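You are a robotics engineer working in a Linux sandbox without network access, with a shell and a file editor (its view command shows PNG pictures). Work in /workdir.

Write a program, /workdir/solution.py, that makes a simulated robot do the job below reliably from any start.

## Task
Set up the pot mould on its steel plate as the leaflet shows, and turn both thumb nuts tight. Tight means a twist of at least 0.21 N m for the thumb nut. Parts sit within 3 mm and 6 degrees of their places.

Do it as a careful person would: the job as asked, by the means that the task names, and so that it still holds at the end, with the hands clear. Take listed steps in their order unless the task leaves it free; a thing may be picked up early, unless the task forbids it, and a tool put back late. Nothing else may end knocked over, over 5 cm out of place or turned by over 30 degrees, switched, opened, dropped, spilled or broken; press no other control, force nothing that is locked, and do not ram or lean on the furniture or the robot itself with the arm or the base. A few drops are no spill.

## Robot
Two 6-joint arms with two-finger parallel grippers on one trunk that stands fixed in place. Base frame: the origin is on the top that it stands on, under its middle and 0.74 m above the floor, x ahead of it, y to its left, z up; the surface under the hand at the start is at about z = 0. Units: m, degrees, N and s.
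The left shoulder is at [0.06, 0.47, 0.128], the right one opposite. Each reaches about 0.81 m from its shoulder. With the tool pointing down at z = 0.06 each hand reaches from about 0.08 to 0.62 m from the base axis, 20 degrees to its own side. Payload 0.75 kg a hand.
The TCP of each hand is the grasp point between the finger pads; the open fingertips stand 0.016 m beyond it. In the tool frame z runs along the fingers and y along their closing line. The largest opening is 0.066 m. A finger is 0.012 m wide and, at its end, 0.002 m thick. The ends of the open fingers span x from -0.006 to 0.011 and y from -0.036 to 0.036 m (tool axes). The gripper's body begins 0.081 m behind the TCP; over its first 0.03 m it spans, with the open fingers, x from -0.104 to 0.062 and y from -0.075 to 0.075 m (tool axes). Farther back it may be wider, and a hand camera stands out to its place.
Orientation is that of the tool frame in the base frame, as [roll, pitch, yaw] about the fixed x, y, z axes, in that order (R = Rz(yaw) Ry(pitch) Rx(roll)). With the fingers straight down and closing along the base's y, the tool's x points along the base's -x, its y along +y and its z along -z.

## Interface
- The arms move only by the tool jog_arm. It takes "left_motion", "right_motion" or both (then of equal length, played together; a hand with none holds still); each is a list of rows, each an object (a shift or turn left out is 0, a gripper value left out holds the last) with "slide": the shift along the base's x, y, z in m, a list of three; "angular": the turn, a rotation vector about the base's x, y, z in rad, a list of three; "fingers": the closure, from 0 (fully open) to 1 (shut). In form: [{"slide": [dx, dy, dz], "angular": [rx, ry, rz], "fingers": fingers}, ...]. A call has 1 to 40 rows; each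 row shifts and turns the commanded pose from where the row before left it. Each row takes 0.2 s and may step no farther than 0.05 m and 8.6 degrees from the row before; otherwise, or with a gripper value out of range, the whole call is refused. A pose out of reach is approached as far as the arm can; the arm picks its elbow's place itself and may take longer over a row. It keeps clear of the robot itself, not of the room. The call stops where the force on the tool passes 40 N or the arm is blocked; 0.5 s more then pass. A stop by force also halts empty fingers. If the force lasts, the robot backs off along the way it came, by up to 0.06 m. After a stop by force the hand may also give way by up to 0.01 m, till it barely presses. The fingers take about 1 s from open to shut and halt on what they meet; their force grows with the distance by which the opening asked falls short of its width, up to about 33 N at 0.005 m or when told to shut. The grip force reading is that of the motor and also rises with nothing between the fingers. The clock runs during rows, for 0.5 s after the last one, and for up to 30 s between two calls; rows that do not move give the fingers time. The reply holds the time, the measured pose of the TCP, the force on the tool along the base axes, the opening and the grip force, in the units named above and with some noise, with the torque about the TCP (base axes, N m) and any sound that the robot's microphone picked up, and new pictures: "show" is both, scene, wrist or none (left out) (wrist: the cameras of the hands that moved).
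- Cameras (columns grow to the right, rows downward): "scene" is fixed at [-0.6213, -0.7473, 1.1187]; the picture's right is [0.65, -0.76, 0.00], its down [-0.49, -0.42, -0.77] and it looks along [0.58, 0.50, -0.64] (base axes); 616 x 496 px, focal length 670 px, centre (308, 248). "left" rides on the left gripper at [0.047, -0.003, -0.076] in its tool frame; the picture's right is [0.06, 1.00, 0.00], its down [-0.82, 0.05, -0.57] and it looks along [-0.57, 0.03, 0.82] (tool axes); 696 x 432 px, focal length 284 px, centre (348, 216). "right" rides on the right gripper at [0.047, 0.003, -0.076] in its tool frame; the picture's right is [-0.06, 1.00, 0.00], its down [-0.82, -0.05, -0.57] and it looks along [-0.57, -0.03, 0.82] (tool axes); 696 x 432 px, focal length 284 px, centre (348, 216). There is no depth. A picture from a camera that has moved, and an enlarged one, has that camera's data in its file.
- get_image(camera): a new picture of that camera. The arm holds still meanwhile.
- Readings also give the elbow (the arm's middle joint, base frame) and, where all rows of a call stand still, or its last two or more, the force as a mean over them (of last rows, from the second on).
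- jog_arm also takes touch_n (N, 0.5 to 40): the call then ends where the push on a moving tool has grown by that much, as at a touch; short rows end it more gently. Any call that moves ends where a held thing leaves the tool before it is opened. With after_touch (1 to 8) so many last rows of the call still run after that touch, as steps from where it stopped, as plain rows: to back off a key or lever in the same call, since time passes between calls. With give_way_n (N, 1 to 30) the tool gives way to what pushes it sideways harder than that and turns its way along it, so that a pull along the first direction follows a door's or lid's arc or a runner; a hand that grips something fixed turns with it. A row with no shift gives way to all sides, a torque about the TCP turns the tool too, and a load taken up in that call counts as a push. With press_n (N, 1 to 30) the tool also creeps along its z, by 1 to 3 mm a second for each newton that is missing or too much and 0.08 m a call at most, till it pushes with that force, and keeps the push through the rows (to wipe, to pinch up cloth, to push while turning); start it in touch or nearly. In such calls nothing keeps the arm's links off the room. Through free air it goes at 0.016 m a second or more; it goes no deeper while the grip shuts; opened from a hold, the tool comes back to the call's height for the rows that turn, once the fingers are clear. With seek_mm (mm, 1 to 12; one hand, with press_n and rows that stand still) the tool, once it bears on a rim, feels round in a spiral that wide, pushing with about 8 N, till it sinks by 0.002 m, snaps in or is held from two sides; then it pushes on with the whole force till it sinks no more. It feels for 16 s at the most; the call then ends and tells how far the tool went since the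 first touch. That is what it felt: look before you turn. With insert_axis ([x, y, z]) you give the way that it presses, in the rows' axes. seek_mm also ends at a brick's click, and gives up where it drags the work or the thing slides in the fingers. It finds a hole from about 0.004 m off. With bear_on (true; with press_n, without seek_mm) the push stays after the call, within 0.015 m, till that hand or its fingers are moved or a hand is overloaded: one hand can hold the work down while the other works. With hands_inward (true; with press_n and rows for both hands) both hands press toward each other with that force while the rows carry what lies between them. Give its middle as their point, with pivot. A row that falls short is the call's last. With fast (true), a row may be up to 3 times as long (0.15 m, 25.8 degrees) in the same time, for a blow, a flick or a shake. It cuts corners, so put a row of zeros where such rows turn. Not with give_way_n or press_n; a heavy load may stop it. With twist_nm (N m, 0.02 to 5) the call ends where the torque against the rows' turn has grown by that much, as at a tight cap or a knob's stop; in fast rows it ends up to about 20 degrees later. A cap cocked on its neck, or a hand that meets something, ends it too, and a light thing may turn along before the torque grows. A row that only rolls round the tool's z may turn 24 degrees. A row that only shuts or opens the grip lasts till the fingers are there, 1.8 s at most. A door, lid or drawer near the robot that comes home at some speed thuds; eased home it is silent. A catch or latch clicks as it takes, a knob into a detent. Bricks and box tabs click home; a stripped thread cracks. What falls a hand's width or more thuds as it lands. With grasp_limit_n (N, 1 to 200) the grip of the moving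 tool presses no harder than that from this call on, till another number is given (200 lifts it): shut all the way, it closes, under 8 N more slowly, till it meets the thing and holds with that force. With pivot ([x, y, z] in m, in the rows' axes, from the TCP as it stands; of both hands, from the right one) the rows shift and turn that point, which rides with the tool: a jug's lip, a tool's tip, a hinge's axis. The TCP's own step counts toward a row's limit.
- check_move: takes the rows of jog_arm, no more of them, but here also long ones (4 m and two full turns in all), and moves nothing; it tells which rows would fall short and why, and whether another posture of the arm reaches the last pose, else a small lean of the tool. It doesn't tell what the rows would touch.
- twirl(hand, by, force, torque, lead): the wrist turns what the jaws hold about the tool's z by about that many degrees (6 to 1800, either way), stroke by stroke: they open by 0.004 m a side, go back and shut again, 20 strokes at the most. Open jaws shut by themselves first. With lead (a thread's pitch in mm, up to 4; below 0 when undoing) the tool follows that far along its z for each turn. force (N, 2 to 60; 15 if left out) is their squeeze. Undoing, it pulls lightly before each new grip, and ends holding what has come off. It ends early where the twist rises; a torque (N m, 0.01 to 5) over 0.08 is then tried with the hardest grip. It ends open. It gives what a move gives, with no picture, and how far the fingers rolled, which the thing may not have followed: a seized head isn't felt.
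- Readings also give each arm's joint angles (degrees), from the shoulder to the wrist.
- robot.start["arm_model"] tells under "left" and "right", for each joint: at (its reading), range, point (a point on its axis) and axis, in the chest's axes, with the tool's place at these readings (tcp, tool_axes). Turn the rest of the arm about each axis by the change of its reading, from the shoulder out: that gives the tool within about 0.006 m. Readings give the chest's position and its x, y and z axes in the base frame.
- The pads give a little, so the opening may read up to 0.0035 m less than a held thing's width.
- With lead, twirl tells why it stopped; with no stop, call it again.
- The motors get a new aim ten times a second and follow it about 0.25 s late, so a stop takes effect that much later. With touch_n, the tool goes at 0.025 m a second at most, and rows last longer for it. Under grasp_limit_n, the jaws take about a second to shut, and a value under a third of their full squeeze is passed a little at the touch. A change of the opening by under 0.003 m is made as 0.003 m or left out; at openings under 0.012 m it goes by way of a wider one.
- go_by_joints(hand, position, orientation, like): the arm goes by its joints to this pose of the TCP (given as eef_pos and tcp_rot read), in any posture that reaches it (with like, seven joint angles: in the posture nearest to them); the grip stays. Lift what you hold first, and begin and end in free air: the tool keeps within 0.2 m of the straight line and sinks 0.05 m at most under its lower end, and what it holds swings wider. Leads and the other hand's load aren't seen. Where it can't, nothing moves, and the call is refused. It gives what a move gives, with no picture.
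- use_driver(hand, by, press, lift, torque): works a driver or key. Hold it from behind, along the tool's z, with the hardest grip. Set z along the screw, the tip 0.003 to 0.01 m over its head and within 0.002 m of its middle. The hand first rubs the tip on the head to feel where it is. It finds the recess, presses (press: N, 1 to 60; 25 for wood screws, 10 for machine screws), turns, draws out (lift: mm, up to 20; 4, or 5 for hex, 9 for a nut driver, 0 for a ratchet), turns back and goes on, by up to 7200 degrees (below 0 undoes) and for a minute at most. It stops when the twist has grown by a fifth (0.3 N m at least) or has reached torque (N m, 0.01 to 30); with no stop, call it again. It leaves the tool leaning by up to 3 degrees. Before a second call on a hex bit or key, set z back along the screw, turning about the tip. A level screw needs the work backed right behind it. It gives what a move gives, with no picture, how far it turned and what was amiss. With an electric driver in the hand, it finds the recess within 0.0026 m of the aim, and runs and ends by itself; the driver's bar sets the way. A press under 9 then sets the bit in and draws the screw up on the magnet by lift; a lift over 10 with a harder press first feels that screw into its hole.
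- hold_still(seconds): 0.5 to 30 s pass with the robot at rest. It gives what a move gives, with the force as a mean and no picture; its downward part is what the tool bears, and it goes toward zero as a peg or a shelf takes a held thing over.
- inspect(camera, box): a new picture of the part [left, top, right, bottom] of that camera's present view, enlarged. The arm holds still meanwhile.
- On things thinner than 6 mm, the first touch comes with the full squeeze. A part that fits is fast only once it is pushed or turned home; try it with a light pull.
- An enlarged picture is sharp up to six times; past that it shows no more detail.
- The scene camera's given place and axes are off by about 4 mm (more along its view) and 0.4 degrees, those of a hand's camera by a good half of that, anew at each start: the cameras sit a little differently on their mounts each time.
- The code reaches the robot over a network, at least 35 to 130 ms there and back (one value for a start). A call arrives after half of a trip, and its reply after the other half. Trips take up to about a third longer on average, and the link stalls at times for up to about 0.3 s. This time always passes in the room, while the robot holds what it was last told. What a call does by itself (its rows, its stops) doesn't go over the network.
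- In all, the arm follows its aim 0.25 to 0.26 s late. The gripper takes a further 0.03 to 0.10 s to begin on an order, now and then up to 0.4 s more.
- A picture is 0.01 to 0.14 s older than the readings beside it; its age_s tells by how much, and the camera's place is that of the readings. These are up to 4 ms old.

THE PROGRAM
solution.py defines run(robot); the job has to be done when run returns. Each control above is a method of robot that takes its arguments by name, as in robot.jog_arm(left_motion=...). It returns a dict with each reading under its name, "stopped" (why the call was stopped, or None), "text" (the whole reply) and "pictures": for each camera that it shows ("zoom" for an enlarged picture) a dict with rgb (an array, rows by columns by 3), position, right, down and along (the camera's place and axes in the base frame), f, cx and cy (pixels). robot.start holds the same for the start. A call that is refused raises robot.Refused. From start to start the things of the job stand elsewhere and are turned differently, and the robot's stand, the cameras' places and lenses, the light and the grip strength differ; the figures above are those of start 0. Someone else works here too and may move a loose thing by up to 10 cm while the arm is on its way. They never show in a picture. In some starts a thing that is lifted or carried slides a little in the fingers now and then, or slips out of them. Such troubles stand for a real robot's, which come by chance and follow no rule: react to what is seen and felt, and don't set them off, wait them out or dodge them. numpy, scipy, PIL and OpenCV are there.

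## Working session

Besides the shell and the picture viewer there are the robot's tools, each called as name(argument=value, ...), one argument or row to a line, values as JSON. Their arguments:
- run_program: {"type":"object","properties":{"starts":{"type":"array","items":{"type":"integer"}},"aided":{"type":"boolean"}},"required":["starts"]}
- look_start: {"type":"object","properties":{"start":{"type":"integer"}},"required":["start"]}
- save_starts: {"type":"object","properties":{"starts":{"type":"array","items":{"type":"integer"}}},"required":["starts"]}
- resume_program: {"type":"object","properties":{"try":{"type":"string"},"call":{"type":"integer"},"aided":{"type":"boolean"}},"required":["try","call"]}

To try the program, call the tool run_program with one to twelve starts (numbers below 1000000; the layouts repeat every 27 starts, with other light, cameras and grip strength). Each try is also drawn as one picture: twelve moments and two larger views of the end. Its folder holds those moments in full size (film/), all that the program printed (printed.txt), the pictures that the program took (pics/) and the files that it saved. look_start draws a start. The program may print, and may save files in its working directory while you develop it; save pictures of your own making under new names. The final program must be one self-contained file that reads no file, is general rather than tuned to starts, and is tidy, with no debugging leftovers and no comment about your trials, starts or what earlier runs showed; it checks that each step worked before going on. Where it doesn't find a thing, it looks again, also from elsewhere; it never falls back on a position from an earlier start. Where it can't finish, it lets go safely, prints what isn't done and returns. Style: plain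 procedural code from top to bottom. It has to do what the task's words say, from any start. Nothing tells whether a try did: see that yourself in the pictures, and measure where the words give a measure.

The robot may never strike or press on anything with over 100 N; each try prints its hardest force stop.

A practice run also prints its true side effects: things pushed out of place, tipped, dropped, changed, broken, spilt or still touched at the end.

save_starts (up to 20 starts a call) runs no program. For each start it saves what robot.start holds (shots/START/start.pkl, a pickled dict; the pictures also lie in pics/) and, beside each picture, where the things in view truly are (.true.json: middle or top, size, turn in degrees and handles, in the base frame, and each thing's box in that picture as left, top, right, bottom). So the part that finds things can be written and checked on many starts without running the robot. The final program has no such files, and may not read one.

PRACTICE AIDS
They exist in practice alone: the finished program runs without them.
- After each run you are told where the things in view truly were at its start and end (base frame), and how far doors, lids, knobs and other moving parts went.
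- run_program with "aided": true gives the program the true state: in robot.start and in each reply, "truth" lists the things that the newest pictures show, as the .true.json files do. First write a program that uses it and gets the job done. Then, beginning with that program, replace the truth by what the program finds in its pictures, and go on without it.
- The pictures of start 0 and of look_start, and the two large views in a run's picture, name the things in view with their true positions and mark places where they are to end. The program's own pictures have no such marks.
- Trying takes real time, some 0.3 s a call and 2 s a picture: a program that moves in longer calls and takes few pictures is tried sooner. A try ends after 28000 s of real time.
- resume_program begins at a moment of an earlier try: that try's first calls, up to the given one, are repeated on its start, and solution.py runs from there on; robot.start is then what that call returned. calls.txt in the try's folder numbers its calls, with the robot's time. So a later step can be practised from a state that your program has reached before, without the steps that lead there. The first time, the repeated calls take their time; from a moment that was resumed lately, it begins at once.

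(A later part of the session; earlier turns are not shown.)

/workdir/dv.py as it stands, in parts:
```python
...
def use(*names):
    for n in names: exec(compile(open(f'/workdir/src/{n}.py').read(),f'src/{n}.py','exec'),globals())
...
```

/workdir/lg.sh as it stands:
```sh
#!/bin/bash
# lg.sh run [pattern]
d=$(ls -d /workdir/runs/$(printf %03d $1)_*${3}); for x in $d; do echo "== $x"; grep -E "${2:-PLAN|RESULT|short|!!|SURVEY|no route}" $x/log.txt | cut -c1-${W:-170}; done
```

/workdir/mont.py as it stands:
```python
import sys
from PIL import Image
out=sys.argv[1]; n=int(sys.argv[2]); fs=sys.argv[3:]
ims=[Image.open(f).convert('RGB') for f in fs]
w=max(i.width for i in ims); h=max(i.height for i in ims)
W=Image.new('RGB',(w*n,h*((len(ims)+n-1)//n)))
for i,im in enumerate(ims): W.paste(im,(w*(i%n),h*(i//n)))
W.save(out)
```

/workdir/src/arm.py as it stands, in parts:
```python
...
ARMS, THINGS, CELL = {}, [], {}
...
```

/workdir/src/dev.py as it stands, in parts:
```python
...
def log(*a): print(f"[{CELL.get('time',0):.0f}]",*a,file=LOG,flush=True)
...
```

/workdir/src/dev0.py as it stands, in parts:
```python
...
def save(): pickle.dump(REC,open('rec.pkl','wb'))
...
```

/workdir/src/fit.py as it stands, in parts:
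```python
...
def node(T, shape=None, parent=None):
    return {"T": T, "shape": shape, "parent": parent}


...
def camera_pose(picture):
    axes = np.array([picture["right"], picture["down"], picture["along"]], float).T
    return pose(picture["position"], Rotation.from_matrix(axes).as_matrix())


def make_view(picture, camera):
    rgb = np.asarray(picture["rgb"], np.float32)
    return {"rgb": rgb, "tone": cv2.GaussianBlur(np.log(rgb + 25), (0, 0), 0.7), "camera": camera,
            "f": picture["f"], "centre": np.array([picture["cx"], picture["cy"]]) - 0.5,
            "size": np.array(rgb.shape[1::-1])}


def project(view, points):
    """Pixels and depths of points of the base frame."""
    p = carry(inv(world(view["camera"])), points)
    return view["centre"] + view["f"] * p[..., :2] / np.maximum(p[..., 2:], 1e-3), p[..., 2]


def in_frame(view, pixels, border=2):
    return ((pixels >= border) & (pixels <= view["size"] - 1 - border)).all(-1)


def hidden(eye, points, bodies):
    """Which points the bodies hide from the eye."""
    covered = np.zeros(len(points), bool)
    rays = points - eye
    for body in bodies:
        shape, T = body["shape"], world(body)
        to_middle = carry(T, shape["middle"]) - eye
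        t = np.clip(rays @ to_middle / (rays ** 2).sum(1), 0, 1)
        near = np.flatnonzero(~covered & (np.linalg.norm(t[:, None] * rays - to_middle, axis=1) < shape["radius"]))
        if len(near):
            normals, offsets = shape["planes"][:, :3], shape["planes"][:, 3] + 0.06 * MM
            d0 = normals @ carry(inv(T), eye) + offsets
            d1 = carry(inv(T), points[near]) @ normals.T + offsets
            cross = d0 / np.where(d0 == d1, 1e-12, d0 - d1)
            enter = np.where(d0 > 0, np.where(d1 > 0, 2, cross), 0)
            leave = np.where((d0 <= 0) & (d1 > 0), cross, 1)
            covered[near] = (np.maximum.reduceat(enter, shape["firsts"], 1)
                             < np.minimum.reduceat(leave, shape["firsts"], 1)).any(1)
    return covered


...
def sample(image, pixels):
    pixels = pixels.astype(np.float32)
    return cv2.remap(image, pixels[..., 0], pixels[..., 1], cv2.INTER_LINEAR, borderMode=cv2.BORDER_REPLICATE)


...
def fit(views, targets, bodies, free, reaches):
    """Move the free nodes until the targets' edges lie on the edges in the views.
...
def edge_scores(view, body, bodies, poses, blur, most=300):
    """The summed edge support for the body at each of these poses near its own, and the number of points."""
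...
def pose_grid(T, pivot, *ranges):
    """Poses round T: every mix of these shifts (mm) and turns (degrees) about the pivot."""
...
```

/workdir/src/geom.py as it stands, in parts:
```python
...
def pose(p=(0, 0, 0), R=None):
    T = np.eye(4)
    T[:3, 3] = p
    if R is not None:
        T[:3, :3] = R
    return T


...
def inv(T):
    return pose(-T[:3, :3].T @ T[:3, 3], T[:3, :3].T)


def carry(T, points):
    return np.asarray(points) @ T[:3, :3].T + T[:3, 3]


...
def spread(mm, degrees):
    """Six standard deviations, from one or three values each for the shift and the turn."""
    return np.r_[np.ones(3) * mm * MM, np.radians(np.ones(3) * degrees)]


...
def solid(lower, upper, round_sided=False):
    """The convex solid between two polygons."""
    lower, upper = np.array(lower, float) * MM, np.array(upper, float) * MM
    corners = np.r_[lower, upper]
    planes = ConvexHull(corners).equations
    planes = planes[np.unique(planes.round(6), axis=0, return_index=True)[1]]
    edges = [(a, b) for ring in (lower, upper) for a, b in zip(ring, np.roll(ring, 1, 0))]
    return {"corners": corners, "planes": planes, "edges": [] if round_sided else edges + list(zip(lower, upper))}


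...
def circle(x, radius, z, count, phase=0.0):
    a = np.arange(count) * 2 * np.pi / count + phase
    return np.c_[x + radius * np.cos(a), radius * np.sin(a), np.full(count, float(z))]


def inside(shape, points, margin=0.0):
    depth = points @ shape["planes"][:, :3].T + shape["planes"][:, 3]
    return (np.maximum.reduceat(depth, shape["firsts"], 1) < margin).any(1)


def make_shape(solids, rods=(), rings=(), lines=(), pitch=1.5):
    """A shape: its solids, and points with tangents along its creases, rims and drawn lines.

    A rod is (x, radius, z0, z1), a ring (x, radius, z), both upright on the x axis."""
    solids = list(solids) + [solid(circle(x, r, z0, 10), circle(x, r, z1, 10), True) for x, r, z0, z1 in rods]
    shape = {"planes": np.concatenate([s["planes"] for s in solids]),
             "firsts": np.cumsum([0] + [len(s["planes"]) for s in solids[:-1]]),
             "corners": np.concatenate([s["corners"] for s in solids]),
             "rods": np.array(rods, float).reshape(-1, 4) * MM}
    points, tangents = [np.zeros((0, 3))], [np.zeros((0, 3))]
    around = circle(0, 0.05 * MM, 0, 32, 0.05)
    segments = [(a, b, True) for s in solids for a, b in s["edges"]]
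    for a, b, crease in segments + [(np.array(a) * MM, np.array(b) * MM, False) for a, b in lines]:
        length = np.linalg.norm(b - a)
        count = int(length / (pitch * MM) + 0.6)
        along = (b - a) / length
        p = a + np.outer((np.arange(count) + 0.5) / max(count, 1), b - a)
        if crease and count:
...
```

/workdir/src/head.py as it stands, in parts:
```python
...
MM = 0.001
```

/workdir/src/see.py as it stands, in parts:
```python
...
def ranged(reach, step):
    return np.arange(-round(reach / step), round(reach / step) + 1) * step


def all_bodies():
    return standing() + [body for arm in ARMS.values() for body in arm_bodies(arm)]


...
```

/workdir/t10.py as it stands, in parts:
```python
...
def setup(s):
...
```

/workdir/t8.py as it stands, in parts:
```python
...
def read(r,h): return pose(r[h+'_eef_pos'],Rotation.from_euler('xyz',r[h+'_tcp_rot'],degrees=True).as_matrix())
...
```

```bash
cd /workdir; for s in 1 4 12 16; do W=175 ./lg.sh 17 "PLAN|RESULT|short|held at|!!|SURVEY|no route|DROP|END|look " start$s | head -34; done
```

```text
== /workdir/runs/017_start1
[59] PLAN core right seated tilt 0 cost 0.1 [ 0.098 -0.195  0.   ] [ 0.381 -0.049  0.01 ]
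[67]   look core  -7.1  -0.1   0.0 /  0.1  -0.0   0.1 hand   0.0   0.0  -0.4 / -0.1   0.0  -0.0 [1.] [223.]
[67] PLAN core right seated tilt 0 cost 0.1 [ 0.091 -0.195  0.   ] [ 0.381 -0.049  0.01 ]
[72]   look core   0.0  -0.1   0.0 /  0.0  -0.0  -0.0 hand  -0.0   0.0  -0.2 / -0.1   0.0   0.0 [1.] [225.]
[122]   short -0.2
k19 k20 [124]   held at   0.0  -0.1   0.2 / -0.4   0.1  -0.1
k21 k22 [132]   RESULT core True True  -0.1   0.0   0.0 / -0.1   0.1  -0.0 TRUE mould core [0.39, -0.051, 0.033] yaw 93.0 tilt 0 [0.01, 0.056]
[132] PLAN long wall right seated tilt 0 cost 0.1 [0.218 0.018 0.   ] [ 0.335 -0.052  0.01 ]
[139]   look long wall  -9.2   6.4   0.1 / -0.1  -0.2   0.7 hand   0.1   0.1  -1.8 /  0.1   0.4   0.0 [0.81] [657.]
[139] PLAN long wall right seated tilt 0 cost 0.1 [0.209 0.024 0.   ] [ 0.335 -0.052  0.01 ]
[145]   look long wall  -0.4  -6.1   0.1 /  0.0  -0.2  -0.0 hand   0.0   0.0  -0.9 / -0.0   0.5   0.0 [0.9] [512.]
[145] PLAN long wall right seated tilt 0 cost 0.1 [0.208 0.018 0.   ] [ 0.335 -0.052  0.01 ]
[150]   look long wall   0.4   0.1   0.1 /  0.0  -0.2   0.0 hand   0.0   0.1  -1.0 / -0.0   0.4   0.0 [0.9] [534.]
[232]   short 0.2
k32 k33 [233]   held at   0.1   0.7   0.3 /  0.5  -0.1   0.1
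k34 k35 [242]   RESULT long wall True True   0.5   0.8   0.5 /  0.6  -0.3  -0.0 TRUE long wall [0.342, -0.054, 0.041] yaw -86.0 tilt 0 [0.01, 0.072]
[242] PLAN long wall left seated tilt 28 cost 2.1 [0.23  0.206 0.   ] [ 0.428 -0.045  0.01 ]
[252]   look long wall  -8.3   1.5   0.1 / -0.0   0.3   0.4 hand   0.0  -0.0  -0.8 /  0.0  -0.8  -0.0 [0.82] [626.]
[252] PLAN long wall left seated tilt 28 cost 2.1 [0.222 0.207 0.   ] [ 0.428 -0.045  0.01 ]
[257]   look long wall  -0.9   0.2   0.0 /  0.0  -0.1   0.1 hand  -0.0  -0.0  -0.7 / -0.1   0.3  -0.0 [0.81] [664.]
[313]   short 0.1
k42 k43 [314]   held at  -0.3  -0.2   0.6 /  0.2  -0.4   0.1
k44 k45 [324]   RESULT long wall True True  -0.8  -0.0   0.8 / -0.3  -0.1   0.0 TRUE long wall [0.438, -0.048, 0.041] yaw 94.0 tilt 0 [0.01, 0.072]
[324] PLAN end wall left seated tilt 10 cost 0.5 [0.338 0.337 0.   ] [0.377 0.017 0.01 ]
[336]   look end wall  -8.1   6.9   0.1 /  0.1   0.1   0.8 hand   0.0   0.0  -1.8 / -0.2  -0.2  -0.0 [0.85] [325.]
[336] PLAN end wall left seated tilt 10 cost 0.5 [0.33  0.344 0.   ] [0.377 0.017 0.01 ]
[341]   look end wall  -2.6  -4.0   0.1 /  0.0  -0.0  -0.0 hand  -0.0  -0.1  -1.0 / -0.1   0.1  -0.0 [0.89] [256.]
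[405]   short 0.5
k52 k53 [406]   held at  -0.5  -1.0   1.6 /  0.1   0.2   0.3
k54 k55 [416]   RESULT end wall True True   1.1  -1.5   0.5 / -1.1   0.0   0.1 TRUE end wall [0.386, 0.016, 0.041] yaw -177.0 tilt 0 [0.01, 0.072]
[416] PLAN end wall left transfer tilt 0 cost 2.7 [0.29  0.199 0.   ] [0.225 0.01  0.   ]
[424]   look end wall  -1.6   0.3   0.0 / -0.1  -0.3  -0.7 hand   0.0  -0.0  -0.1 /  0.2   0.6   0.0 [0.32] [333.]
[424] SURVEY end wall [{'name': 'end wall', 'centre': [0.386, 0.016, 0.041], 'size': [0.087, 0.01, 0.062], 'yaw': -177.0, 'tilt': 0, 'foot_top_z': [0.01, 0.072]}, {'name': 'en
== /workdir/runs/017_start4
[60] PLAN core right seated tilt 0 cost 0.1 [ 0.102 -0.18   0.   ] [ 0.291 -0.006  0.01 ]
[71]   look core   0.3  -3.4   0.0 /  0.0  -0.0  -1.1 hand  -0.0   0.0  -0.3 / -0.1   0.0  -0.0 [1.] [224.]
[115]   short 0.2
k20 k21 [116]   held at  -0.3   0.2   0.2 /  0.3  -0.1   0.0
k22 k23 [124]   RESULT core True True  -0.3   0.2  -0.0 /  0.1   0.1   0.0 TRUE mould core [0.288, 0.001, 0.033] yaw -90.0 tilt 0 [0.01, 0.056]
[124] PLAN long wall left seated tilt 0 cost 0.2 [0.104 0.22  0.   ] [ 0.245 -0.005  0.01 ]
[134]   look long wall   9.1  -2.3   0.1 /  0.1  -0.0  -1.4 hand  -0.1   0.0  -0.9 / -0.2   0.1  -0.0 [0.83] [778.]
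[134] PLAN long wall left seated tilt 0 cost 0.2 [0.113 0.218 0.   ] [ 0.245 -0.005  0.01 ]
[139]   look long wall  -0.2   0.2   0.0 /  0.2  -0.0   0.0 hand   0.1  -0.0  -0.6 / -0.5   0.0  -0.0 [0.84] [537.]
[181]   short -0.2
k30 k31 [182]   held at   0.2   2.0   0.3 /  0.8   0.1  -0.1
k32 k33 [191]   RESULT long wall True False   0.2   2.3   0.2 /  1.2   0.1  -0.1 TRUE long wall [0.241, 0.0, 0.041] yaw -90.0 tilt 0 [0.01, 0.072]
[191] PLAN long wall left seated tilt 10 cost 0.3 [0.315 0.332 0.   ] [ 0.338 -0.007  0.01 ]
[199]   look long wall   7.3  -5.6   0.0 /  0.0  -0.3   2.1 hand   0.0  -0.0  -0.0 / -0.0   0.6   0.0 [0.35] [644.]
[199] SURVEY long wall [{'name': 'long wall', 'centre': [0.241, 0.0, 0.041], 'size': [0.156, 0.016, 0.062], 'yaw': -90.0, 'tilt': 0, 'foot_top_z': [0.01, 0.072]}, {'name': 'lo
[199] END real 153 cpu 37
== /workdir/runs/017_start12
[60] PLAN core right seated tilt 0 cost 0.2 [ 0.029 -0.233  0.   ] [ 0.4   -0.082  0.01 ]
[71]   look core   5.0  -3.0   0.0 /  0.0   0.0   0.7 hand  -0.0   0.0  -0.5 / -0.1  -0.1  -0.0 [1.] [247.]
[71] PLAN core right seated tilt 0 cost 0.2 [ 0.034 -0.236  0.   ] [ 0.4   -0.082  0.01 ]
[76]   look core   0.2  -0.0   0.0 /  0.0   0.0  -0.0 hand  -0.0   0.0  -0.3 / -0.1  -0.0   0.0 [0.99] [226.]
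[129]   short -0.1
k21 k22 [130]   held at  -0.2  -0.1   0.3 /  0.2  -0.0   0.1
k23 k24 [138]   RESULT core True True  -0.2  -0.2  -0.0 / -0.1   0.0   0.1 TRUE mould core [0.396, -0.082, 0.033] yaw 2.0 tilt 0 [0.01, 0.056]
[138] PLAN long wall left transfer tilt 0 cost 2.6 [0.194 0.229 0.   ] [0.19 0.01 0.  ]
[151]   look long wall   3.6  -0.5   0.0 /  0.1   0.2   0.2 hand  -0.0   0.0  -0.5 / -0.1  -0.5  -0.0 [0.8] [552.]
[188]   short 0.0
k30 k31 [189]   held at   0.6  -0.9   0.1 /  0.1  -0.4  -0.2
k32 k33 [198]   RESULT long wall True True   0.4   0.1   0.1 /  0.2  -0.3  -0.3 TRUE long wall [0.189, 0.011, 0.031] yaw 89.0 tilt 0 [0.0, 0.062]
[198] PLAN long wall right seated tilt 0 cost 0.1 [0.19 0.01 0.  ] [ 0.401 -0.129  0.01 ]
[209]   look long wall   0.5  -0.4   0.1 /  0.0   0.3  -0.1 hand  -0.0   0.1  -1.4 / -0.0  -0.6  -0.0 [0.88] [528.]
[303]   short 0.2
k43 k44 [304]   held at   0.7   1.4   0.3 /  0.1  -0.0  -0.0
k45 k46 [313]   RESULT long wall True False   0.7   2.1   0.5 /  0.7  -0.1  -0.0 TRUE long wall [0.398, -0.129, 0.041] yaw 2.0 tilt 0 [0.01, 0.072]
[313] PLAN long wall right seated tilt 0 cost 1.0 [ 0.402 -0.127  0.01 ] [ 0.401 -0.129  0.01 ]
[322]   look long wall  -1.3  -0.4   0.1 /  0.2   0.1   0.1 hand   0.1   0.0  -2.0 / -0.5  -0.2  -0.0 [0.84] [651.]
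[376]   short 0.3
k52 k53 [377]   held at  -0.2   0.9   0.5 /  0.3  -0.0  -0.2
k54 k55 [386]   RESULT long wall True True  -0.2   1.7   0.3 /  0.7   0.1  -0.1 TRUE long wall [0.397, -0.129, 0.041] yaw 1.0 tilt 0 [0.01, 0.072]
[386] PLAN long wall left seated tilt 36 cost 3.8 [0.06  0.346 0.   ] [ 0.398 -0.036  0.01 ]
[400]   look long wall   3.6   0.7   0.0 / -0.1   0.0   0.1 hand  -0.0  -0.0  -0.6 /  0.3  -0.0  -0.0 [0.93] [590.]
k56 [406]   !! left 9 ["left hand out of reach, approached as far as the arm can: row 7 (row 7: the arm would meet the robot's body; short by 0.005 m and 0.0 degrees)"]
[407]   !! left 8 ["left hand out of reach, approached as far as the arm can: row 3 (row 3: the arm would meet the robot's body; short by 0.004 m and 1.0 degrees)"]
[408]   !! left 8 ["left hand out of reach, approached as far as the arm can: row 3 (row 3: the arm would meet the robot's body; short by 0.003 m and 1.0 degrees)"]
[410]   !! left 8 ["left hand out of reach, approached as far as the arm can: row 4 (row 4: the arm would meet the robot's body; short by 0.006 m and 1.0 degrees)"]
[411]   !! left 8 ["left hand out of reach, approached as far as the arm can: row 4 (row 4: the arm would meet the robot's body; short by 0.005 m and 1.0 degrees)"]
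[412]   !! left 8 ["left hand out of reach, approached as far as the arm can: row 4 (row 4: the arm would meet the robot's body; short by 0.005 m and 1.0 degrees)"]
[414]   !! left 8 ["left hand out of reach, approached as far as the arm can: row 4 (row 4: the arm would meet the robot's body; short by 0.006 m and 1.0 degrees)"]
[414]   !! left 12 ["left hand out of reach, approached as far as the arm can: row 1 (row 1: the arm would meet the robot's body; short by 0.006 m and 1.0 degrees)"]
[420] PLAN long wall left transfer tilt 44 cost 8.4 [0.064 0.347 0.   ] [ 0.19 -0.06  0.  ]
== /workdir/runs/017_start16
[63] PLAN core right seated tilt 0 cost 0.0 [ 0.046 -0.282  0.   ] [ 0.185 -0.065  0.01 ]
[72]   look core   2.8   1.2   0.0 /  0.0   0.0  -0.4 hand   0.0  -0.0  -0.7 / -0.0  -0.1   0.0 [1.] [226.]
[137]   short 0.1
k20 k21 [138]   held at  -0.3  -0.0   0.2 /  0.0  -0.0   0.0
k22 k23 [148]   RESULT core True True  -0.2   0.3   0.1 /  0.2  -0.1   0.1 TRUE mould core [0.182, -0.065, 0.033] yaw -93.0 tilt 0 [0.01, 0.056]
[148] PLAN long wall left seated tilt 10 cost 0.3 [0.046 0.192 0.   ] [ 0.232 -0.068  0.01 ]
[156]   look long wall   2.9  -1.1   0.1 / -0.0   0.5  -0.5 hand  -0.1  -0.1  -1.9 /  0.0  -1.0   0.0 [0.92] [624.]
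[232]   short 0.2
k33 k34 [233]   held at  -0.6   0.8   0.1 /  0.7   0.0  -0.1
k35 k36 [243]   RESULT long wall True True  -0.6   1.3   0.3 /  1.1  -0.0  -0.2 TRUE long wall [0.23, -0.068, 0.041] yaw 87.0 tilt 0 [0.01, 0.072]
[243] PLAN long wall left seated tilt 10 cost 0.5 [-0.108  0.239  0.   ] [ 0.139 -0.062  0.01 ]
[254]   look long wall   2.3  -2.9   0.2 / -0.1   0.5   0.3 hand  -0.1   0.2  -3.2 /  0.4  -1.1  -0.0 [0.93] [606.]
[291]   short 0.4
k42 k43 [292]   held at  -0.2   1.0   0.6 /  0.5   0.1   0.1
k44 k45 [302]   RESULT long wall True True  -0.0   1.1   0.6 /  0.9   0.1   0.1 TRUE long wall [0.134, -0.063, 0.041] yaw -93.0 tilt 0 [0.01, 0.072]
[302] PLAN end wall left seated tilt 0 cost 0.2 [0.229 0.147 0.   ] [0.189 0.001 0.01 ]
[311]   look end wall   3.1   0.9   0.1 / -0.1  -0.0   0.2 hand  -0.0  -0.1  -1.5 /  0.1   0.0  -0.0 [0.99] [267.]
[417]   short 0.4
k55 k56 [418]   held at   0.8  -0.8   0.4 / -0.5  -0.3   0.0
k57 k58 [428]   RESULT end wall True True   0.7  -0.2   0.4 /  0.9  -0.2  -0.0 TRUE end wall [0.186, 0.0, 0.041] yaw -3.0 tilt 0 [0.01, 0.072]
[428] PLAN end wall left transfer tilt 10 cost 4.3 [0.084 0.262 0.   ] [0.12 0.15 0.  ]
[443]   look end wall   2.0  -0.7   0.2 / -0.0  -0.0  -0.4 hand  -0.0  -0.0  -2.7 /  0.0   0.0   0.0 [0.88] [259.]
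[482]   short 1.8
k64 k65 [483]   held at   0.2   2.3   2.1 /  0.0   0.5   0.3
k66 k67 [492]   RESULT end wall True False   0.2   2.4   2.5 / -0.2   0.4   0.4 TRUE end wall [0.119, 0.15, 0.031] yaw -90.0 tilt 0 [0.0, 0.062]
[492] PLAN end wall right seated tilt 20 cost 1.6 [0.122 0.15  0.003] [ 0.181 -0.131  0.01 ]
[496]   no route right [129.  60.  53. -71.  97.  79.] [83. 45. 43.  3. 72. -7.]
[496] PLAN end wall right seated tilt 20 cost 1.6 [0.122 0.15  0.003] [ 0.181 -0.131  0.01 ]
[501]   no route right [129.  60.  53. -71.  97.  79.] [83. 45. 43.  3. 72. -7.]
[501] PLAN end wall right seated tilt 20 cost 1.6 [0.122 0.15  0.003] [ 0.181 -0.131  0.01 ]
[506]   no route right [129.  60.  53. -71.  97.  79.] [83. 45. 43.  3. 72. -7.]
[506] PLAN end wall right seated tilt 20 cost 1.6 [0.122 0.15  0.003] [ 0.181 -0.131  0.01 ]
[510]   no route right [129.  60.  53. -71.  97.  79.] [83. 45. 43.  3. 72. -7.]
```

```bash
cd /workdir
grep -h END runs/017*/log.txt; rm -f v/a.png; python3 mont.py v/a.png 3 shots/{1,5,12,16,20,23}/pics/000_scene.png; cat dv.py; cat t10.py
```

```text
[424] END real 277 cpu 43
[1476] END real 773 cpu 214
[639] END real 444 cpu 110
[199] END real 153 cpu 37
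"offline helpers"
import pickle, glob, json, os, sys
from PIL import Image
def use(*names):
    for n in names: exec(compile(open(f'/workdir/src/{n}.py').read(),f'src/{n}.py','exec'),globals())
def loadpic(f):
    p=json.load(open(f[:-4]+'.json')); p['rgb']=np.array(Image.open(f).convert('RGB')); return p
def draw(view,targets,bodies,scale=1,cols=((0,255,0),(255,0,255),(0,255,255),(255,255,0),(255,0,0))):
    im=cv2.resize(np.clip(view['rgb'],0,255).astype(np.uint8),None,fx=scale,fy=scale,interpolation=cv2.INTER_CUBIC)
    for k,t in enumerate(targets):
        pts,tan=outline(view,t,bodies)
        if not len(pts): continue
        u=project(view,carry(world(t),pts))[0]
        for a in np.round((u+0.5)*scale-0.5).astype(int): cv2.circle(im,tuple(int(x) for x in a),1 if scale>1 else 0,cols[k%len(cols)],-1)
    return im
def montage(ims,n,out='/workdir/v/a.png'):
    h=max(i.shape[0] for i in ims); w=max(i.shape[1] for i in ims)
    W=np.zeros((h*((len(ims)+n-1)//n),w*n,3),np.uint8)
    for i,im in enumerate(ims): W[h*(i//n):h*(i//n)+im.shape[0],w*(i%n):w*(i%n)+im.shape[1]]=im
    Image.fromarray(W).save(out)
def unproj(view,u,z):
    T=world(view['camera']); d=T[:3,:3]@np.r_[(np.array(u)-view['centre'])/view['f'],1]
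    return T[:3,3]+d*(z-T[2,3])/d[2]
def fmt(d): return ' '.join(f'{x:6.2f}' for x in np.r_[d[:3]*1e3,np.degrees(d[3:])])
use('head','geom','fit')
def loadrun(d):
    "records with their pictures attached"
    R=pickle.load(open(d+'/rec.pkl','rb')); fs=sorted(glob.glob(d+'/pics/*.png')); nums=sorted({os.path.basename(f)[:3] for f in fs}); k=0
    for tag,r,c in R:
        if r.get('pictures'):
            for cam,p in r['pictures'].items(): p['file']=f'{d}/pics/{nums[k]}_{cam}.png'; p['rgb']=np.array(Image.open(p['file']).convert('RGB'))
            k+=1
    return R
import dv; dv.use('shapes','kin','arm','room','plan')
from dv import *
import time
dv.log=print
KIND={'mould plate':'plate','mould core':'core','clamp bar':'bar','drain pin':'pin','thumb nut':'nut','pin holder':'holder'}
def setup(s):
    st=pickle.load(open(f'shots/{s}/start.pkl','rb')); THINGS.clear(); CELL['fixtures']=node(pose(),FIXTURES); CELL['floor']=0
    for h in('left','right'): ARMS[h]=new_arm(h,st)
    for t in json.load(open(f'shots/{s}/pics/000_scene.true.json'))['things']:
        k=KIND.get(t['name'],t['name']); T=flat(*t['centre'][:2],t['yaw'])
        if k=='long wall': T=T@pose((0,.002,0))
        THINGS.append(dict(node(T,SHAPES[k]),kind=k))
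        if k=='leaflet': CELL['back limit']=t['centre'][0]+.0965
    return st
def seats(k):
    if k=='core': return [[flat(0,0,y,.01) for y in(0,180)]]
    if k=='long wall': return [[spin('z',y)@flat(0,-.0465,0,.01) for y in(0,180)]]*2
    if k=='end wall': return [[flat(x,0,y,.01) for x in(-.066,.066) for y in(90,270)]]*2
    if k=='collar': return [[flat(0,0,y,.039) for y in(0,180)]]
    if k=='bar': return [[flat(0,0,y,.072) for y in(0,180)]]
    if k=='pin': return [[flat(x,0,y,.041) for x in(-.026,.026) for y in range(0,360,30)]]*2
    if k=='nut': return [[flat(x,0,y,.086) for x in(-.108,.108) for y in range(0,360,45)]]*2
if __name__=='__main__':
  for s in map(int,sys.argv[1:]):
    setup(s); plate=[t for t in THINGS if t['kind']=='plate'][0]; out=[]; t0=time.time()
    for k in('core','long wall','end wall','collar','bar','pin','nut'):
        todo=[t for t in THINGS if t['kind']==k]; S=[plate['T']@x for x in seats(k)[0]]
        while todo:
            P=[(plan_move(t,S,5 if k=='nut' else 90),i) for i,t in enumerate(todo)]; P=[p for p in P if p[0]]
            if not P: out.append(k+':NONE'); break
            p,i=min(P,key=lambda x:x[0]['cost']); t=todo[i]
            out.append(f"{k[:2]}{'' if p['seated'] else '~'}:{p['side'][0]}{180-lean_of(p['grip']):.0f}/{p['cost']:.1f}"); t['T']=p['end']
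            if p['seated']: todo.pop(i); S=[x for x in S if np.linalg.norm(x[:3,3]-p['end'][:3,3])>.01]
            if len(out)>20: break
    print(s,f'{time.time()-t0:.0f}s',' '.join(out),flush=True)
```

View /workdir/v/a.png

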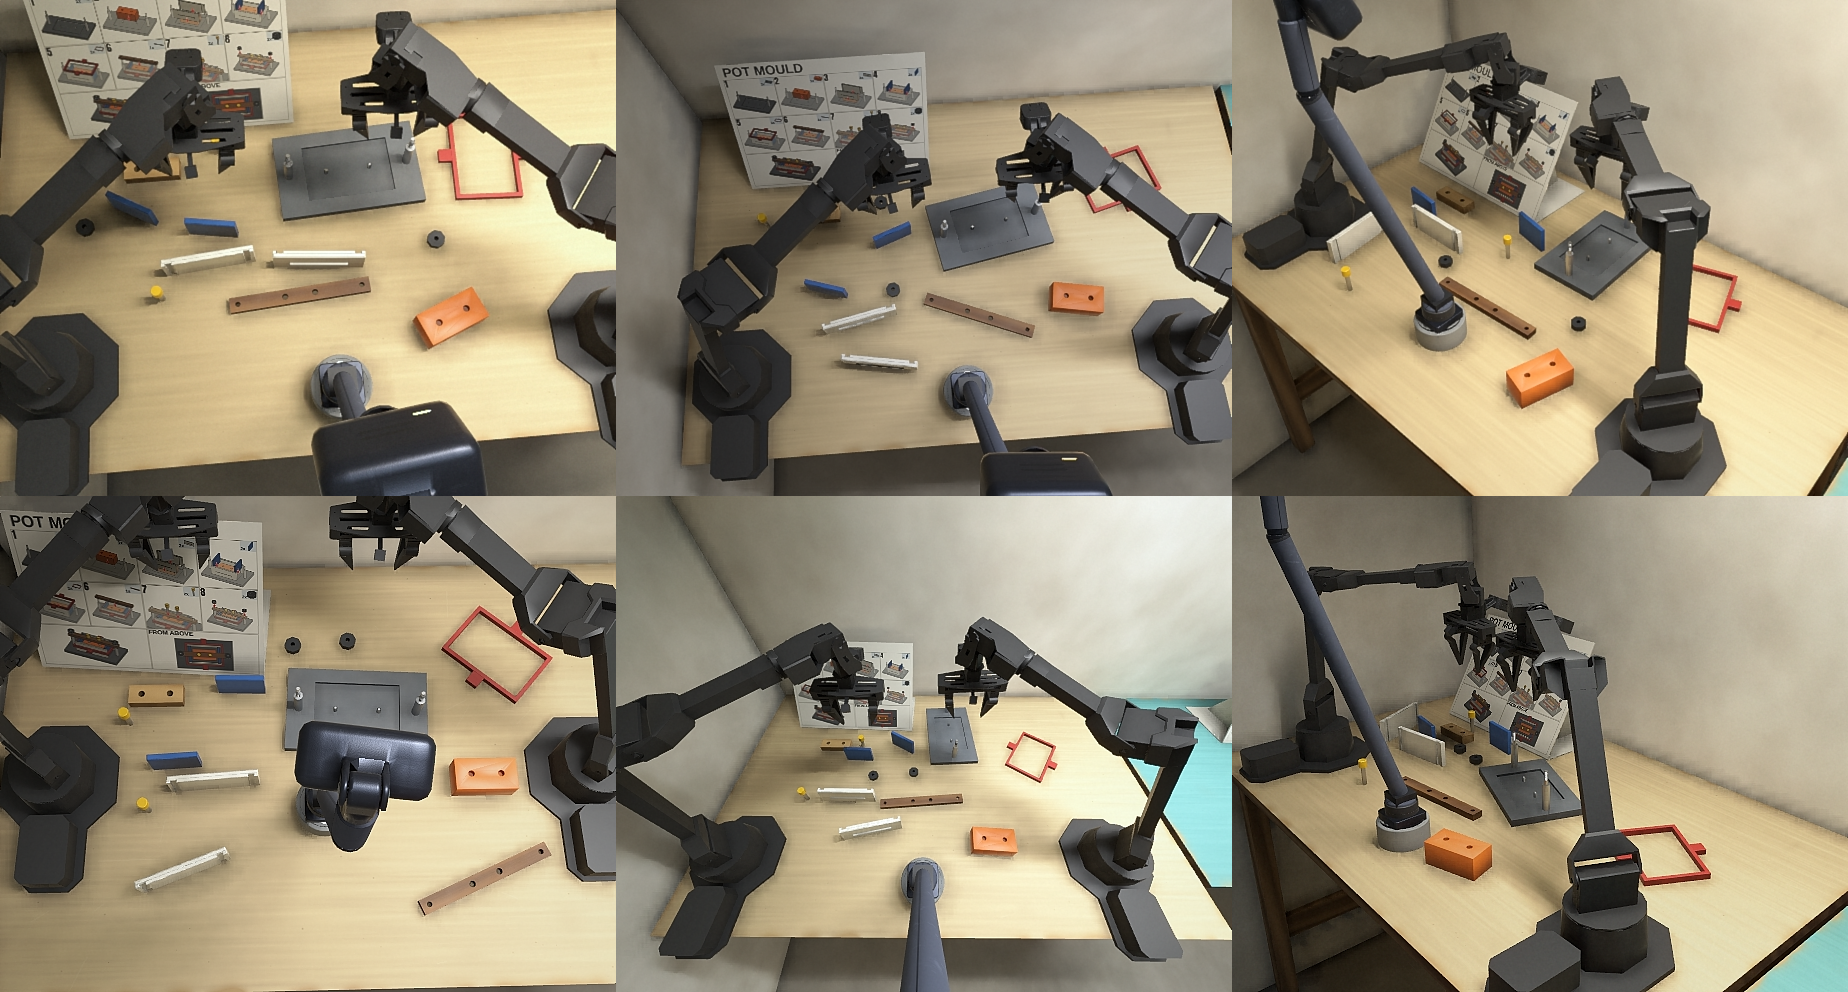

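```bash
cd /workdir; python3 - <<'E'
s=open('src/geom.py').read()
s=s.replace('''    planes = ConvexHull(corners).equations
    planes = planes[np.unique(planes.round(6), axis=0, return_index=True)[1]]
''','''    hull = ConvexHull(corners)
    planes = hull.equations[np.unique(hull.equations.round(6), axis=0, return_index=True)[1]]
''')
s=s.replace('''    return {"corners": corners, "planes": planes, "edges": [] if round_sided else edges + list(zip(lower, upper))}''','''    return {"corners": corners, "planes": planes, "edges": [] if round_sided else edges + list(zip(lower, upper)),
            "facets": corners[hull.simplices], "normals": hull.equations[:, :3]}''')
s=s.replace('''def make_shape(''','''def skin_of(shape, solids, count=200):
    """Points spread evenly over the outer faces, and their normals, each as long as the area that it stands for."""
    facets, normals = (np.concatenate([s[key] for s in solids]) for key in ("facets", "normals"))
    areas = np.cumsum(np.linalg.norm(np.cross(facets[:, 1] - facets[:, 0], facets[:, 2] - facets[:, 0]), axis=1) / 2)
    which = np.searchsorted(areas, (np.arange(count) + 0.5) / count * areas[-1])
    u = np.outer(np.arange(count) + 0.5, (0.7549, 0.5698)) % 1
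    u = np.where(u.sum(1, keepdims=True) > 1, 1 - u, u)
    points = np.einsum("nk,nki->ni", np.c_[u, 1 - u.sum(1)], facets[which])
    outer = ~inside(shape, points + 0.1 * MM * normals[which])
    return points[outer], normals[which][outer] * areas[-1] / count


def make_shape(''')
s=s.replace('''             "rods": np.array(rods, float).reshape(-1, 4) * MM}
''','''             "solids": [s["corners"] for s in solids], "rods": np.array(rods, float).reshape(-1, 4) * MM}
    shape["skin"], shape["faces"] = skin_of(shape, solids)
''')
open('src/geom.py','w').write(s)
E
cat > t11.py <<'E'
import dv; dv.use('shapes','kin','arm','room','plan','see')
from dv import *
from t10 import setup
data={}
for s in range(27):
    st=setup(s); pic=st['pictures']['scene']; cam=node(camera_pose(pic)); v=make_view(pic,cam); bodies=all_bodies()
    tg=[t for t in THINGS if t['kind'] in('plate','core','collar','bar','end wall','long wall')]
    grid=pose_grid(pose(),np.zeros(3),ranged(20,2),ranged(20,2),[0],[0],[0],[0])
    sc=sum(edge_scores(v,t,bodies,grid@t['T'],1)[0] for t in tg); cam['T']=inv(grid[sc.argmax()])@cam['T']
    r=fit([v],tg,bodies,[(cam,camera_pose(pic),spread(6,.6))],[8,5,3,2])
    rgb=cv2.GaussianBlur(v['rgb'],(0,0),.6); L=np.log(rgb+12); F=np.dstack([L[...,0]-L[...,1],L[...,2]-L[...,1],L[...,1]])
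    eye=cam['T'][:3,3]
    g=np.array([(x,y,0) for x in np.arange(-.1,.55,.02) for y in np.arange(-.45,.5,.02)]); u=project(v,g)[0]; ok=in_frame(v,u)&~hidden(eye,g,bodies)
    tb=sample(F,u[ok][None])[0]; t0=np.median(tb,0); data.setdefault('table',[]).append(tb-t0)
    print(s,r[1].round(1),t0.round(2))
    for t in THINGS:
        p=carry(t['T'],t['shape']['skin']); n=t['shape']['faces']@t['T'][:3,:3].T; d=eye-p
        cos=(n*d).sum(1)/np.linalg.norm(n,axis=1)/np.linalg.norm(d,axis=1); u=project(v,p)[0]
        ok=(cos>.25)&in_frame(v,u)&~hidden(eye,p,bodies)
        # only points well inside the silhouette
        m=np.zeros(rgb.shape[:2],np.uint8)
        for c in t['shape']['solids']: cv2.fillConvexPoly(m,cv2.convexHull(np.round(project(v,carry(t['T'],c))[0]).astype(np.int32)),1)
        m=cv2.erode(m,np.ones((3,3))); ui=np.clip(np.round(u).astype(int),0,v['size']-1); ok&=m[ui[:,1],ui[:,0]]>0
        if t['kind']=='pin':
            for name,sel in(('pin',p[:,2]>.045),('shaft',p[:,2]<.035)):
                if (ok&sel).any(): data.setdefault(name,[]).append(sample(F,u[ok&sel][None])[0]-t0)
        elif ok.any(): data.setdefault(t['kind'],[]).append(sample(F,u[ok][None])[0]-t0)
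pickle.dump(data,open('cols.pkl','wb'))
im=np.full((800,1500,3),255,np.uint8); cols={'table':(200,180,120),'plate':(90,90,90),'leaflet':(0,200,200),'core':(255,120,0),'collar':(220,0,0),'bar':(120,60,20),'holder':(0,150,0),'pin':(230,220,0),'shaft':(255,0,255),'nut':(0,0,0),'end wall':(0,0,255),'long wall':(150,150,255)}
for k in cols:
    d=np.concatenate(data[k]); print(k,len(d),np.percentile(d,[10,50,90],axis=0).T.round(2).tolist())
    for a,b,l in d[np.random.permutation(len(d))[:700]]:
        cv2.circle(im,(int(330+a*280),int(450-b*280)),1,cols[k],-1); cv2.circle(im,(int(1080+a*280),int(200-l*250)),1,cols[k],-1)
Image.fromarray(im).save('v/a.png')
E
rm -f v/a.png; python3 t11.py | cut -c1-150
```

```text
Traceback (most recent call last):
  File "/workdir/t11.py", line 9, in <module>
    sc=sum(edge_scores(v,t,bodies,grid@t['T'],1)[0] for t in tg); cam['T']=inv(grid[sc.argmax()])@cam['T']
                                                                                    ^^^^^^^^^
AttributeError: 'int' object has no attribute 'argmax'
```

View /workdir/v/a.png

```text
The path /workdir/v/a.png does not exist. Please provide a valid path.
```

```bash
cd /workdir; sed -i "s/^import dv; dv.use('shapes','kin','arm','room','plan')$/import dv; dv.use('shapes','kin','arm','room','plan','see')/" t10.py; sed -i '1,3d' t11.py; sed -i '1i from t10 import *' t11.py; rm -f v/a.png; python3 t11.py | cut -c1-150
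```

```text
0 [0.9 0.9 0.7 0.7 0.7 0.9 0.9 0.9] [ 0.18 -0.35  5.19]
1 [0.9 1.  0.7 0.9 0.6 0.8 0.9 0.9] [ 0.11 -0.28  5.27]
2 [0.9 0.8 0.6 0.9 0.6 1.  1.  0.8] [ 0.1  -0.24  5.28]
3 [0.8 0.8 0.7 1.  0.7 0.8 0.8 0.9] [ 0.08 -0.21  5.13]
4 [0.9 0.9 0.5 0.9 0.5 1.  0.9 0.9] [ 0.14 -0.31  5.24]
5 [0.9 0.9 0.5 0.9 0.7 0.9 1.  0.9] [ 0.1  -0.2   5.13]
6 [0.9 1.  0.6 0.9 0.6 1.  1.  0.9] [ 0.11 -0.26  5.22]
7 [0.9 0.9 0.6 1.  0.6 1.  1.  0.9] [ 0.09 -0.2   5.25]
8 [0.9 1.  0.6 0.  0.6 1.  0.8 0.9] [ 0.09 -0.23  5.33]
9 [0.9 1.  0.7 0.9 0.6 0.9 0.8 1. ] [ 0.17 -0.32  5.2 ]
10 [0.9 1.  0.6 0.9 0.6 0.8 0.9 0.9] [ 0.13 -0.27  5.08]
11 [0.9 0.9 0.7 1.  0.6 1.  1.  0.9] [ 0.08 -0.23  5.21]
12 [0.9 1.  0.6 0.8 0.7 0.8 1.  0.9] [ 0.12 -0.28  5.26]
13 [0.9 1.  0.5 0.8 0.6 0.9 0.9 1. ] [ 0.11 -0.26  5.29]
14 [0.9 1.  0.6 0.8 0.7 1.  0.8 1. ] [ 0.05 -0.23  5.19]
15 [0.9 0.8 0.7 0.8 0.6 0.9 1.  0.9] [ 0.13 -0.27  5.21]
16 [0.  1.  0.7 0.9 0.7 1.  0.9 1. ] [ 0.11 -0.24  5.15]
17 [0.9 0.  0.6 0.8 0.6 0.8 0.9 1. ] [ 0.12 -0.27  5.16]
18 [0.9 1.  0.7 0.8 0.7 0.8 1.  0.9] [ 0.12 -0.26  5.15]
19 [0.9 1.  0.7 0.  0.7 0.9 1.  0.8] [ 0.1  -0.25  5.19]Traceback (most recent call last):
  File "/workdir/t11.py", line 12, in <module>
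    tb=sample(F,u[ok][None])[0]; t0=np.median(tb,0); data.setdefault('table',[]).append(tb-t0)
       ~~~~~~^^^^^^^^^^^^^^^
  File "src/fit.py", line 91, in sample
    return cv2.remap(image, pixels[..., 0], pixels[..., 1], cv2.INTER_LINEAR, borderMode=cv2.BORDER_REPLICATE)
           ~~~~~~~~~^^^^^^^^^^^^^^^^^^^^^^^^^^^^^^^^^^^^^^^^^^^^^^^^^^^^^^^^^^^^^^^^^^^^^^^^^^^^^^^^^^^^^^^^^^
cv2.error: OpenCV(4.12.0) /io/opencv/modules/imgproc/src/imgwarp.cpp:1703: error: (-215:Assertion failed) !_map1.empty() in function 'remap'
```

View /workdir/v/a.png

```text
The path /workdir/v/a.png does not exist. Please provide a valid path.
```

```bash
cd /workdir; python3 - <<'E'
s=open('src/fit.py').read()
s=s.replace('''            covered[near] = (np.maximum.reduceat(enter, shape["firsts"], 1)
                             < np.minimum.reduceat(leave, shape["firsts"], 1)).any(1)
''','''            enter, leave = np.maximum.reduceat(enter, shape["firsts"], 1), np.minimum.reduceat(leave, shape["firsts"], 1)
            covered[near] = ((enter > 0) & (enter < leave)).any(1)
''')
open('src/fit.py','w').write(s)
E
rm -f v/a.png; python3 t11.py | cut -c1-150 | tail -19
```

```text
20 [0.8 0.9 0.6 0.7 0.7 0.6 0.9 1. ] [ 0.08 -0.22  5.3 ]
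21 [0.9 1.  0.6 0.9 0.  0.9 0.9 0.9] [ 0.11 -0.26  5.13]
22 [0.9 1.  0.7 0.9 0.8 0.8 0.8 0.9] [ 0.1  -0.25  5.28]
23 [0.9 1.  0.8 0.8 0.7 0.8 0.9 1. ] [ 0.11 -0.27  5.16]
24 [1.  1.  0.7 0.  0.6 0.  1.  0.9] [ 0.06 -0.19  5.31]
25 [0.9 0.8 0.6 0.9 0.7 0.9 0.9 1. ] [ 0.08 -0.21  5.21]
26 [0.8 1.  0.6 0.  0.6 1.  0.7 0.8] [ 0.14 -0.29  5.13]
table 20617 [[-0.03, 0.0, 0.01], [-0.03, 0.0, 0.03], [-0.35, 0.0, 0.2]]
plate 1224 [[-0.13, -0.12, -0.09], [0.19, 0.24, 0.26], [-0.79, -0.5, -0.31]]
leaflet 1166 [[-0.09, -0.08, -0.04], [0.13, 0.16, 0.18], [-0.89, -0.2, 0.01]]
core 1281 [[0.19, 0.34, 0.5], [-0.47, -0.23, -0.06], [-0.85, -0.19, 0.01]]
collar 787 [[0.39, 0.59, 0.77], [-0.08, 0.07, 0.14], [-1.31, -0.72, -0.43]]
bar 1708 [[0.11, 0.14, 0.21], [-0.14, -0.02, 0.04], [-0.99, -0.5, -0.35]]
holder 933 [[0.08, 0.11, 0.17], [-0.26, -0.15, -0.1], [-1.37, -0.78, -0.31]]
pin 1025 [[0.06, 0.09, 0.13], [-1.02, -0.81, -0.55], [-0.47, -0.15, 0.09]]
shaft 623 [[-0.0, 0.02, 0.05], [-0.15, -0.04, 0.02], [-0.78, -0.5, -0.31]]
nut 2076 [[-0.11, -0.07, 0.01], [0.0, 0.17, 0.23], [-1.56, -1.12, -0.74]]
end wall 2032 [[-0.4, -0.23, -0.1], [0.25, 0.45, 0.6], [-1.16, -0.95, -0.61]]
long wall 1263 [[-0.09, -0.06, -0.01], [0.03, 0.12, 0.18], [-0.52, -0.2, 0.19]]
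```

View /workdir/v/a.png

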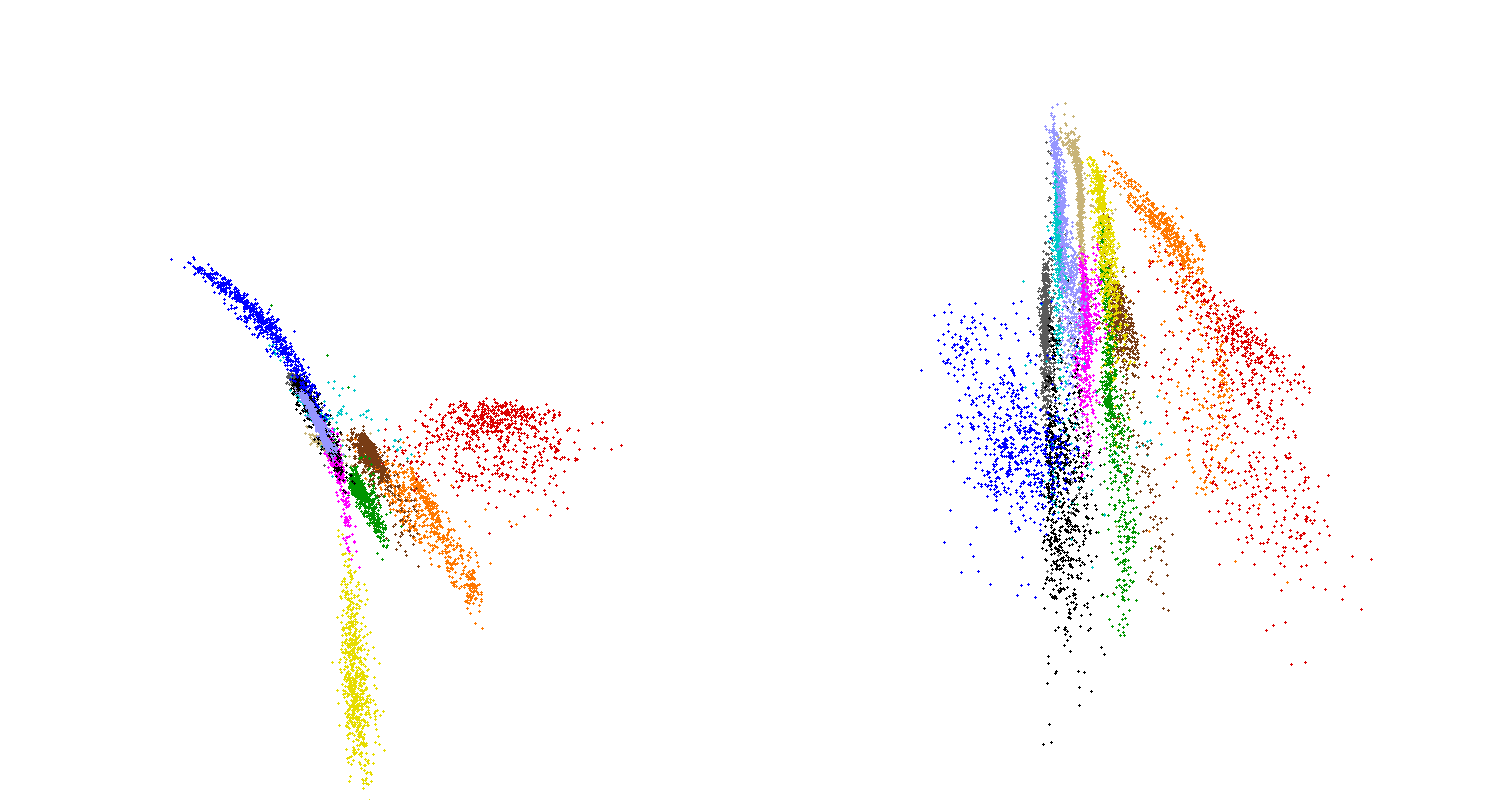

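```bash
cd /workdir; python3 - <<'E'
s=open('t11.py').read()
s=s.replace("for s in range(27):\n    st=setup(s); pic=st['pictures']['scene']","for s,nm in itertools.product(range(27),('left','right')):\n    st=setup(s); pic=st['pictures'][nm]")
s=s.replace("grid=pose_grid(pose(),np.zeros(3),ranged(20,2),ranged(20,2),[0],[0],[0],[0])","grid=pose_grid(pose(),cam['T'][:3,3],[0],[0],[0],ranged(7,.7),ranged(7,.7),ranged(7,1.4))")
s=s.replace("grid@t['T'],1)[0] for t in tg)","grid@t['T'],3,60)[0] for t in tg)")
s=s.replace("(cam,camera_pose(pic),spread(6,.6))","(cam,cam['T'],spread(15,3))")
s=s.replace("    rgb=cv2.Gauss","    if (r[1]*r[2]).sum()<.65*r[2].sum() or r[2].sum()<100: print('skip',s,nm); continue\n    for a in ARMS.values(): pass\n    ARMS[nm]['hand']['T']=cam['T']@inv(ARMS[nm]['given mount'])\n    rgb=cv2.Gauss")
s=s.replace("    print(s,r[1].round(1),t0.round(2))\n","").replace("d=np.concatenate(data[k]);","d=np.concatenate(data.get(k,[np.zeros((1,3))]));").replace("[10,50,90]","[5,25,50,75,95]").replace('cols.pkl','cols2.pkl')
open('t12.py','w').write(s)
E
rm -f v/a.png; python3 t12.py | cut -c1-170 | tail -22; rm -f v/a.png; python3 mont.py v/a.png 3 shots/{1,16,20}/pics/000_left.png shots/{1,16,20}/pics/000_right.png
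```

```text
skip 16 left
table 13310 [[-0.06, -0.01, 0.0, 0.01, 0.03], [-0.04, -0.02, 0.0, 0.02, 0.05], [-0.52, -0.2, 0.0, 0.11, 0.29]]
plate 1999 [[-0.14, -0.13, -0.12, -0.11, -0.02], [0.19, 0.23, 0.25, 0.26, 0.27], [-0.98, -0.66, -0.44, -0.21, -0.01]]
leaflet 1076 [[-0.11, -0.09, -0.08, -0.07, 0.15], [0.11, 0.16, 0.17, 0.18, 0.24], [-0.87, -0.28, 0.03, 0.18, 0.32]]
core 102 [[0.28, 0.4, 0.43, 0.47, 0.5], [-0.54, -0.46, -0.38, -0.31, -0.16], [-1.07, -0.82, -0.51, -0.34, -0.25]]
collar 1380 [[0.21, 0.48, 0.58, 0.65, 0.74], [-0.12, -0.05, 0.07, 0.15, 0.19], [-1.52, -1.27, -0.83, -0.58, -0.38]]
bar 190 [[0.09, 0.12, 0.14, 0.15, 0.19], [-0.08, -0.02, 0.01, 0.04, 0.09], [-0.9, -0.52, -0.36, -0.3, -0.23]]
holder 1535 [[0.07, 0.09, 0.11, 0.12, 0.15], [-0.21, -0.16, -0.14, -0.12, -0.07], [-1.25, -0.91, -0.56, -0.31, -0.04]]
pin 1107 [[0.02, 0.07, 0.1, 0.12, 0.15], [-1.22, -1.07, -0.93, -0.75, -0.39], [-0.61, -0.31, -0.15, 0.08, 0.31]]
shaft 863 [[-0.01, 0.01, 0.02, 0.03, 0.05], [-0.11, -0.04, -0.02, 0.0, 0.04], [-0.97, -0.7, -0.51, -0.37, -0.2]]
nut 3918 [[-0.13, -0.11, -0.09, -0.03, 0.03], [-0.02, 0.11, 0.21, 0.24, 0.26], [-1.65, -1.34, -1.11, -0.9, -0.47]]
end wall 2168 [[-0.53, -0.38, -0.24, -0.17, -0.07], [0.21, 0.38, 0.48, 0.59, 0.69], [-1.15, -0.91, -0.75, -0.6, -0.25]]
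long wall 292 [[-0.1, -0.09, -0.07, -0.05, -0.02], [0.07, 0.1, 0.15, 0.18, 0.2], [-0.48, -0.24, -0.07, 0.15, 0.36]]
```

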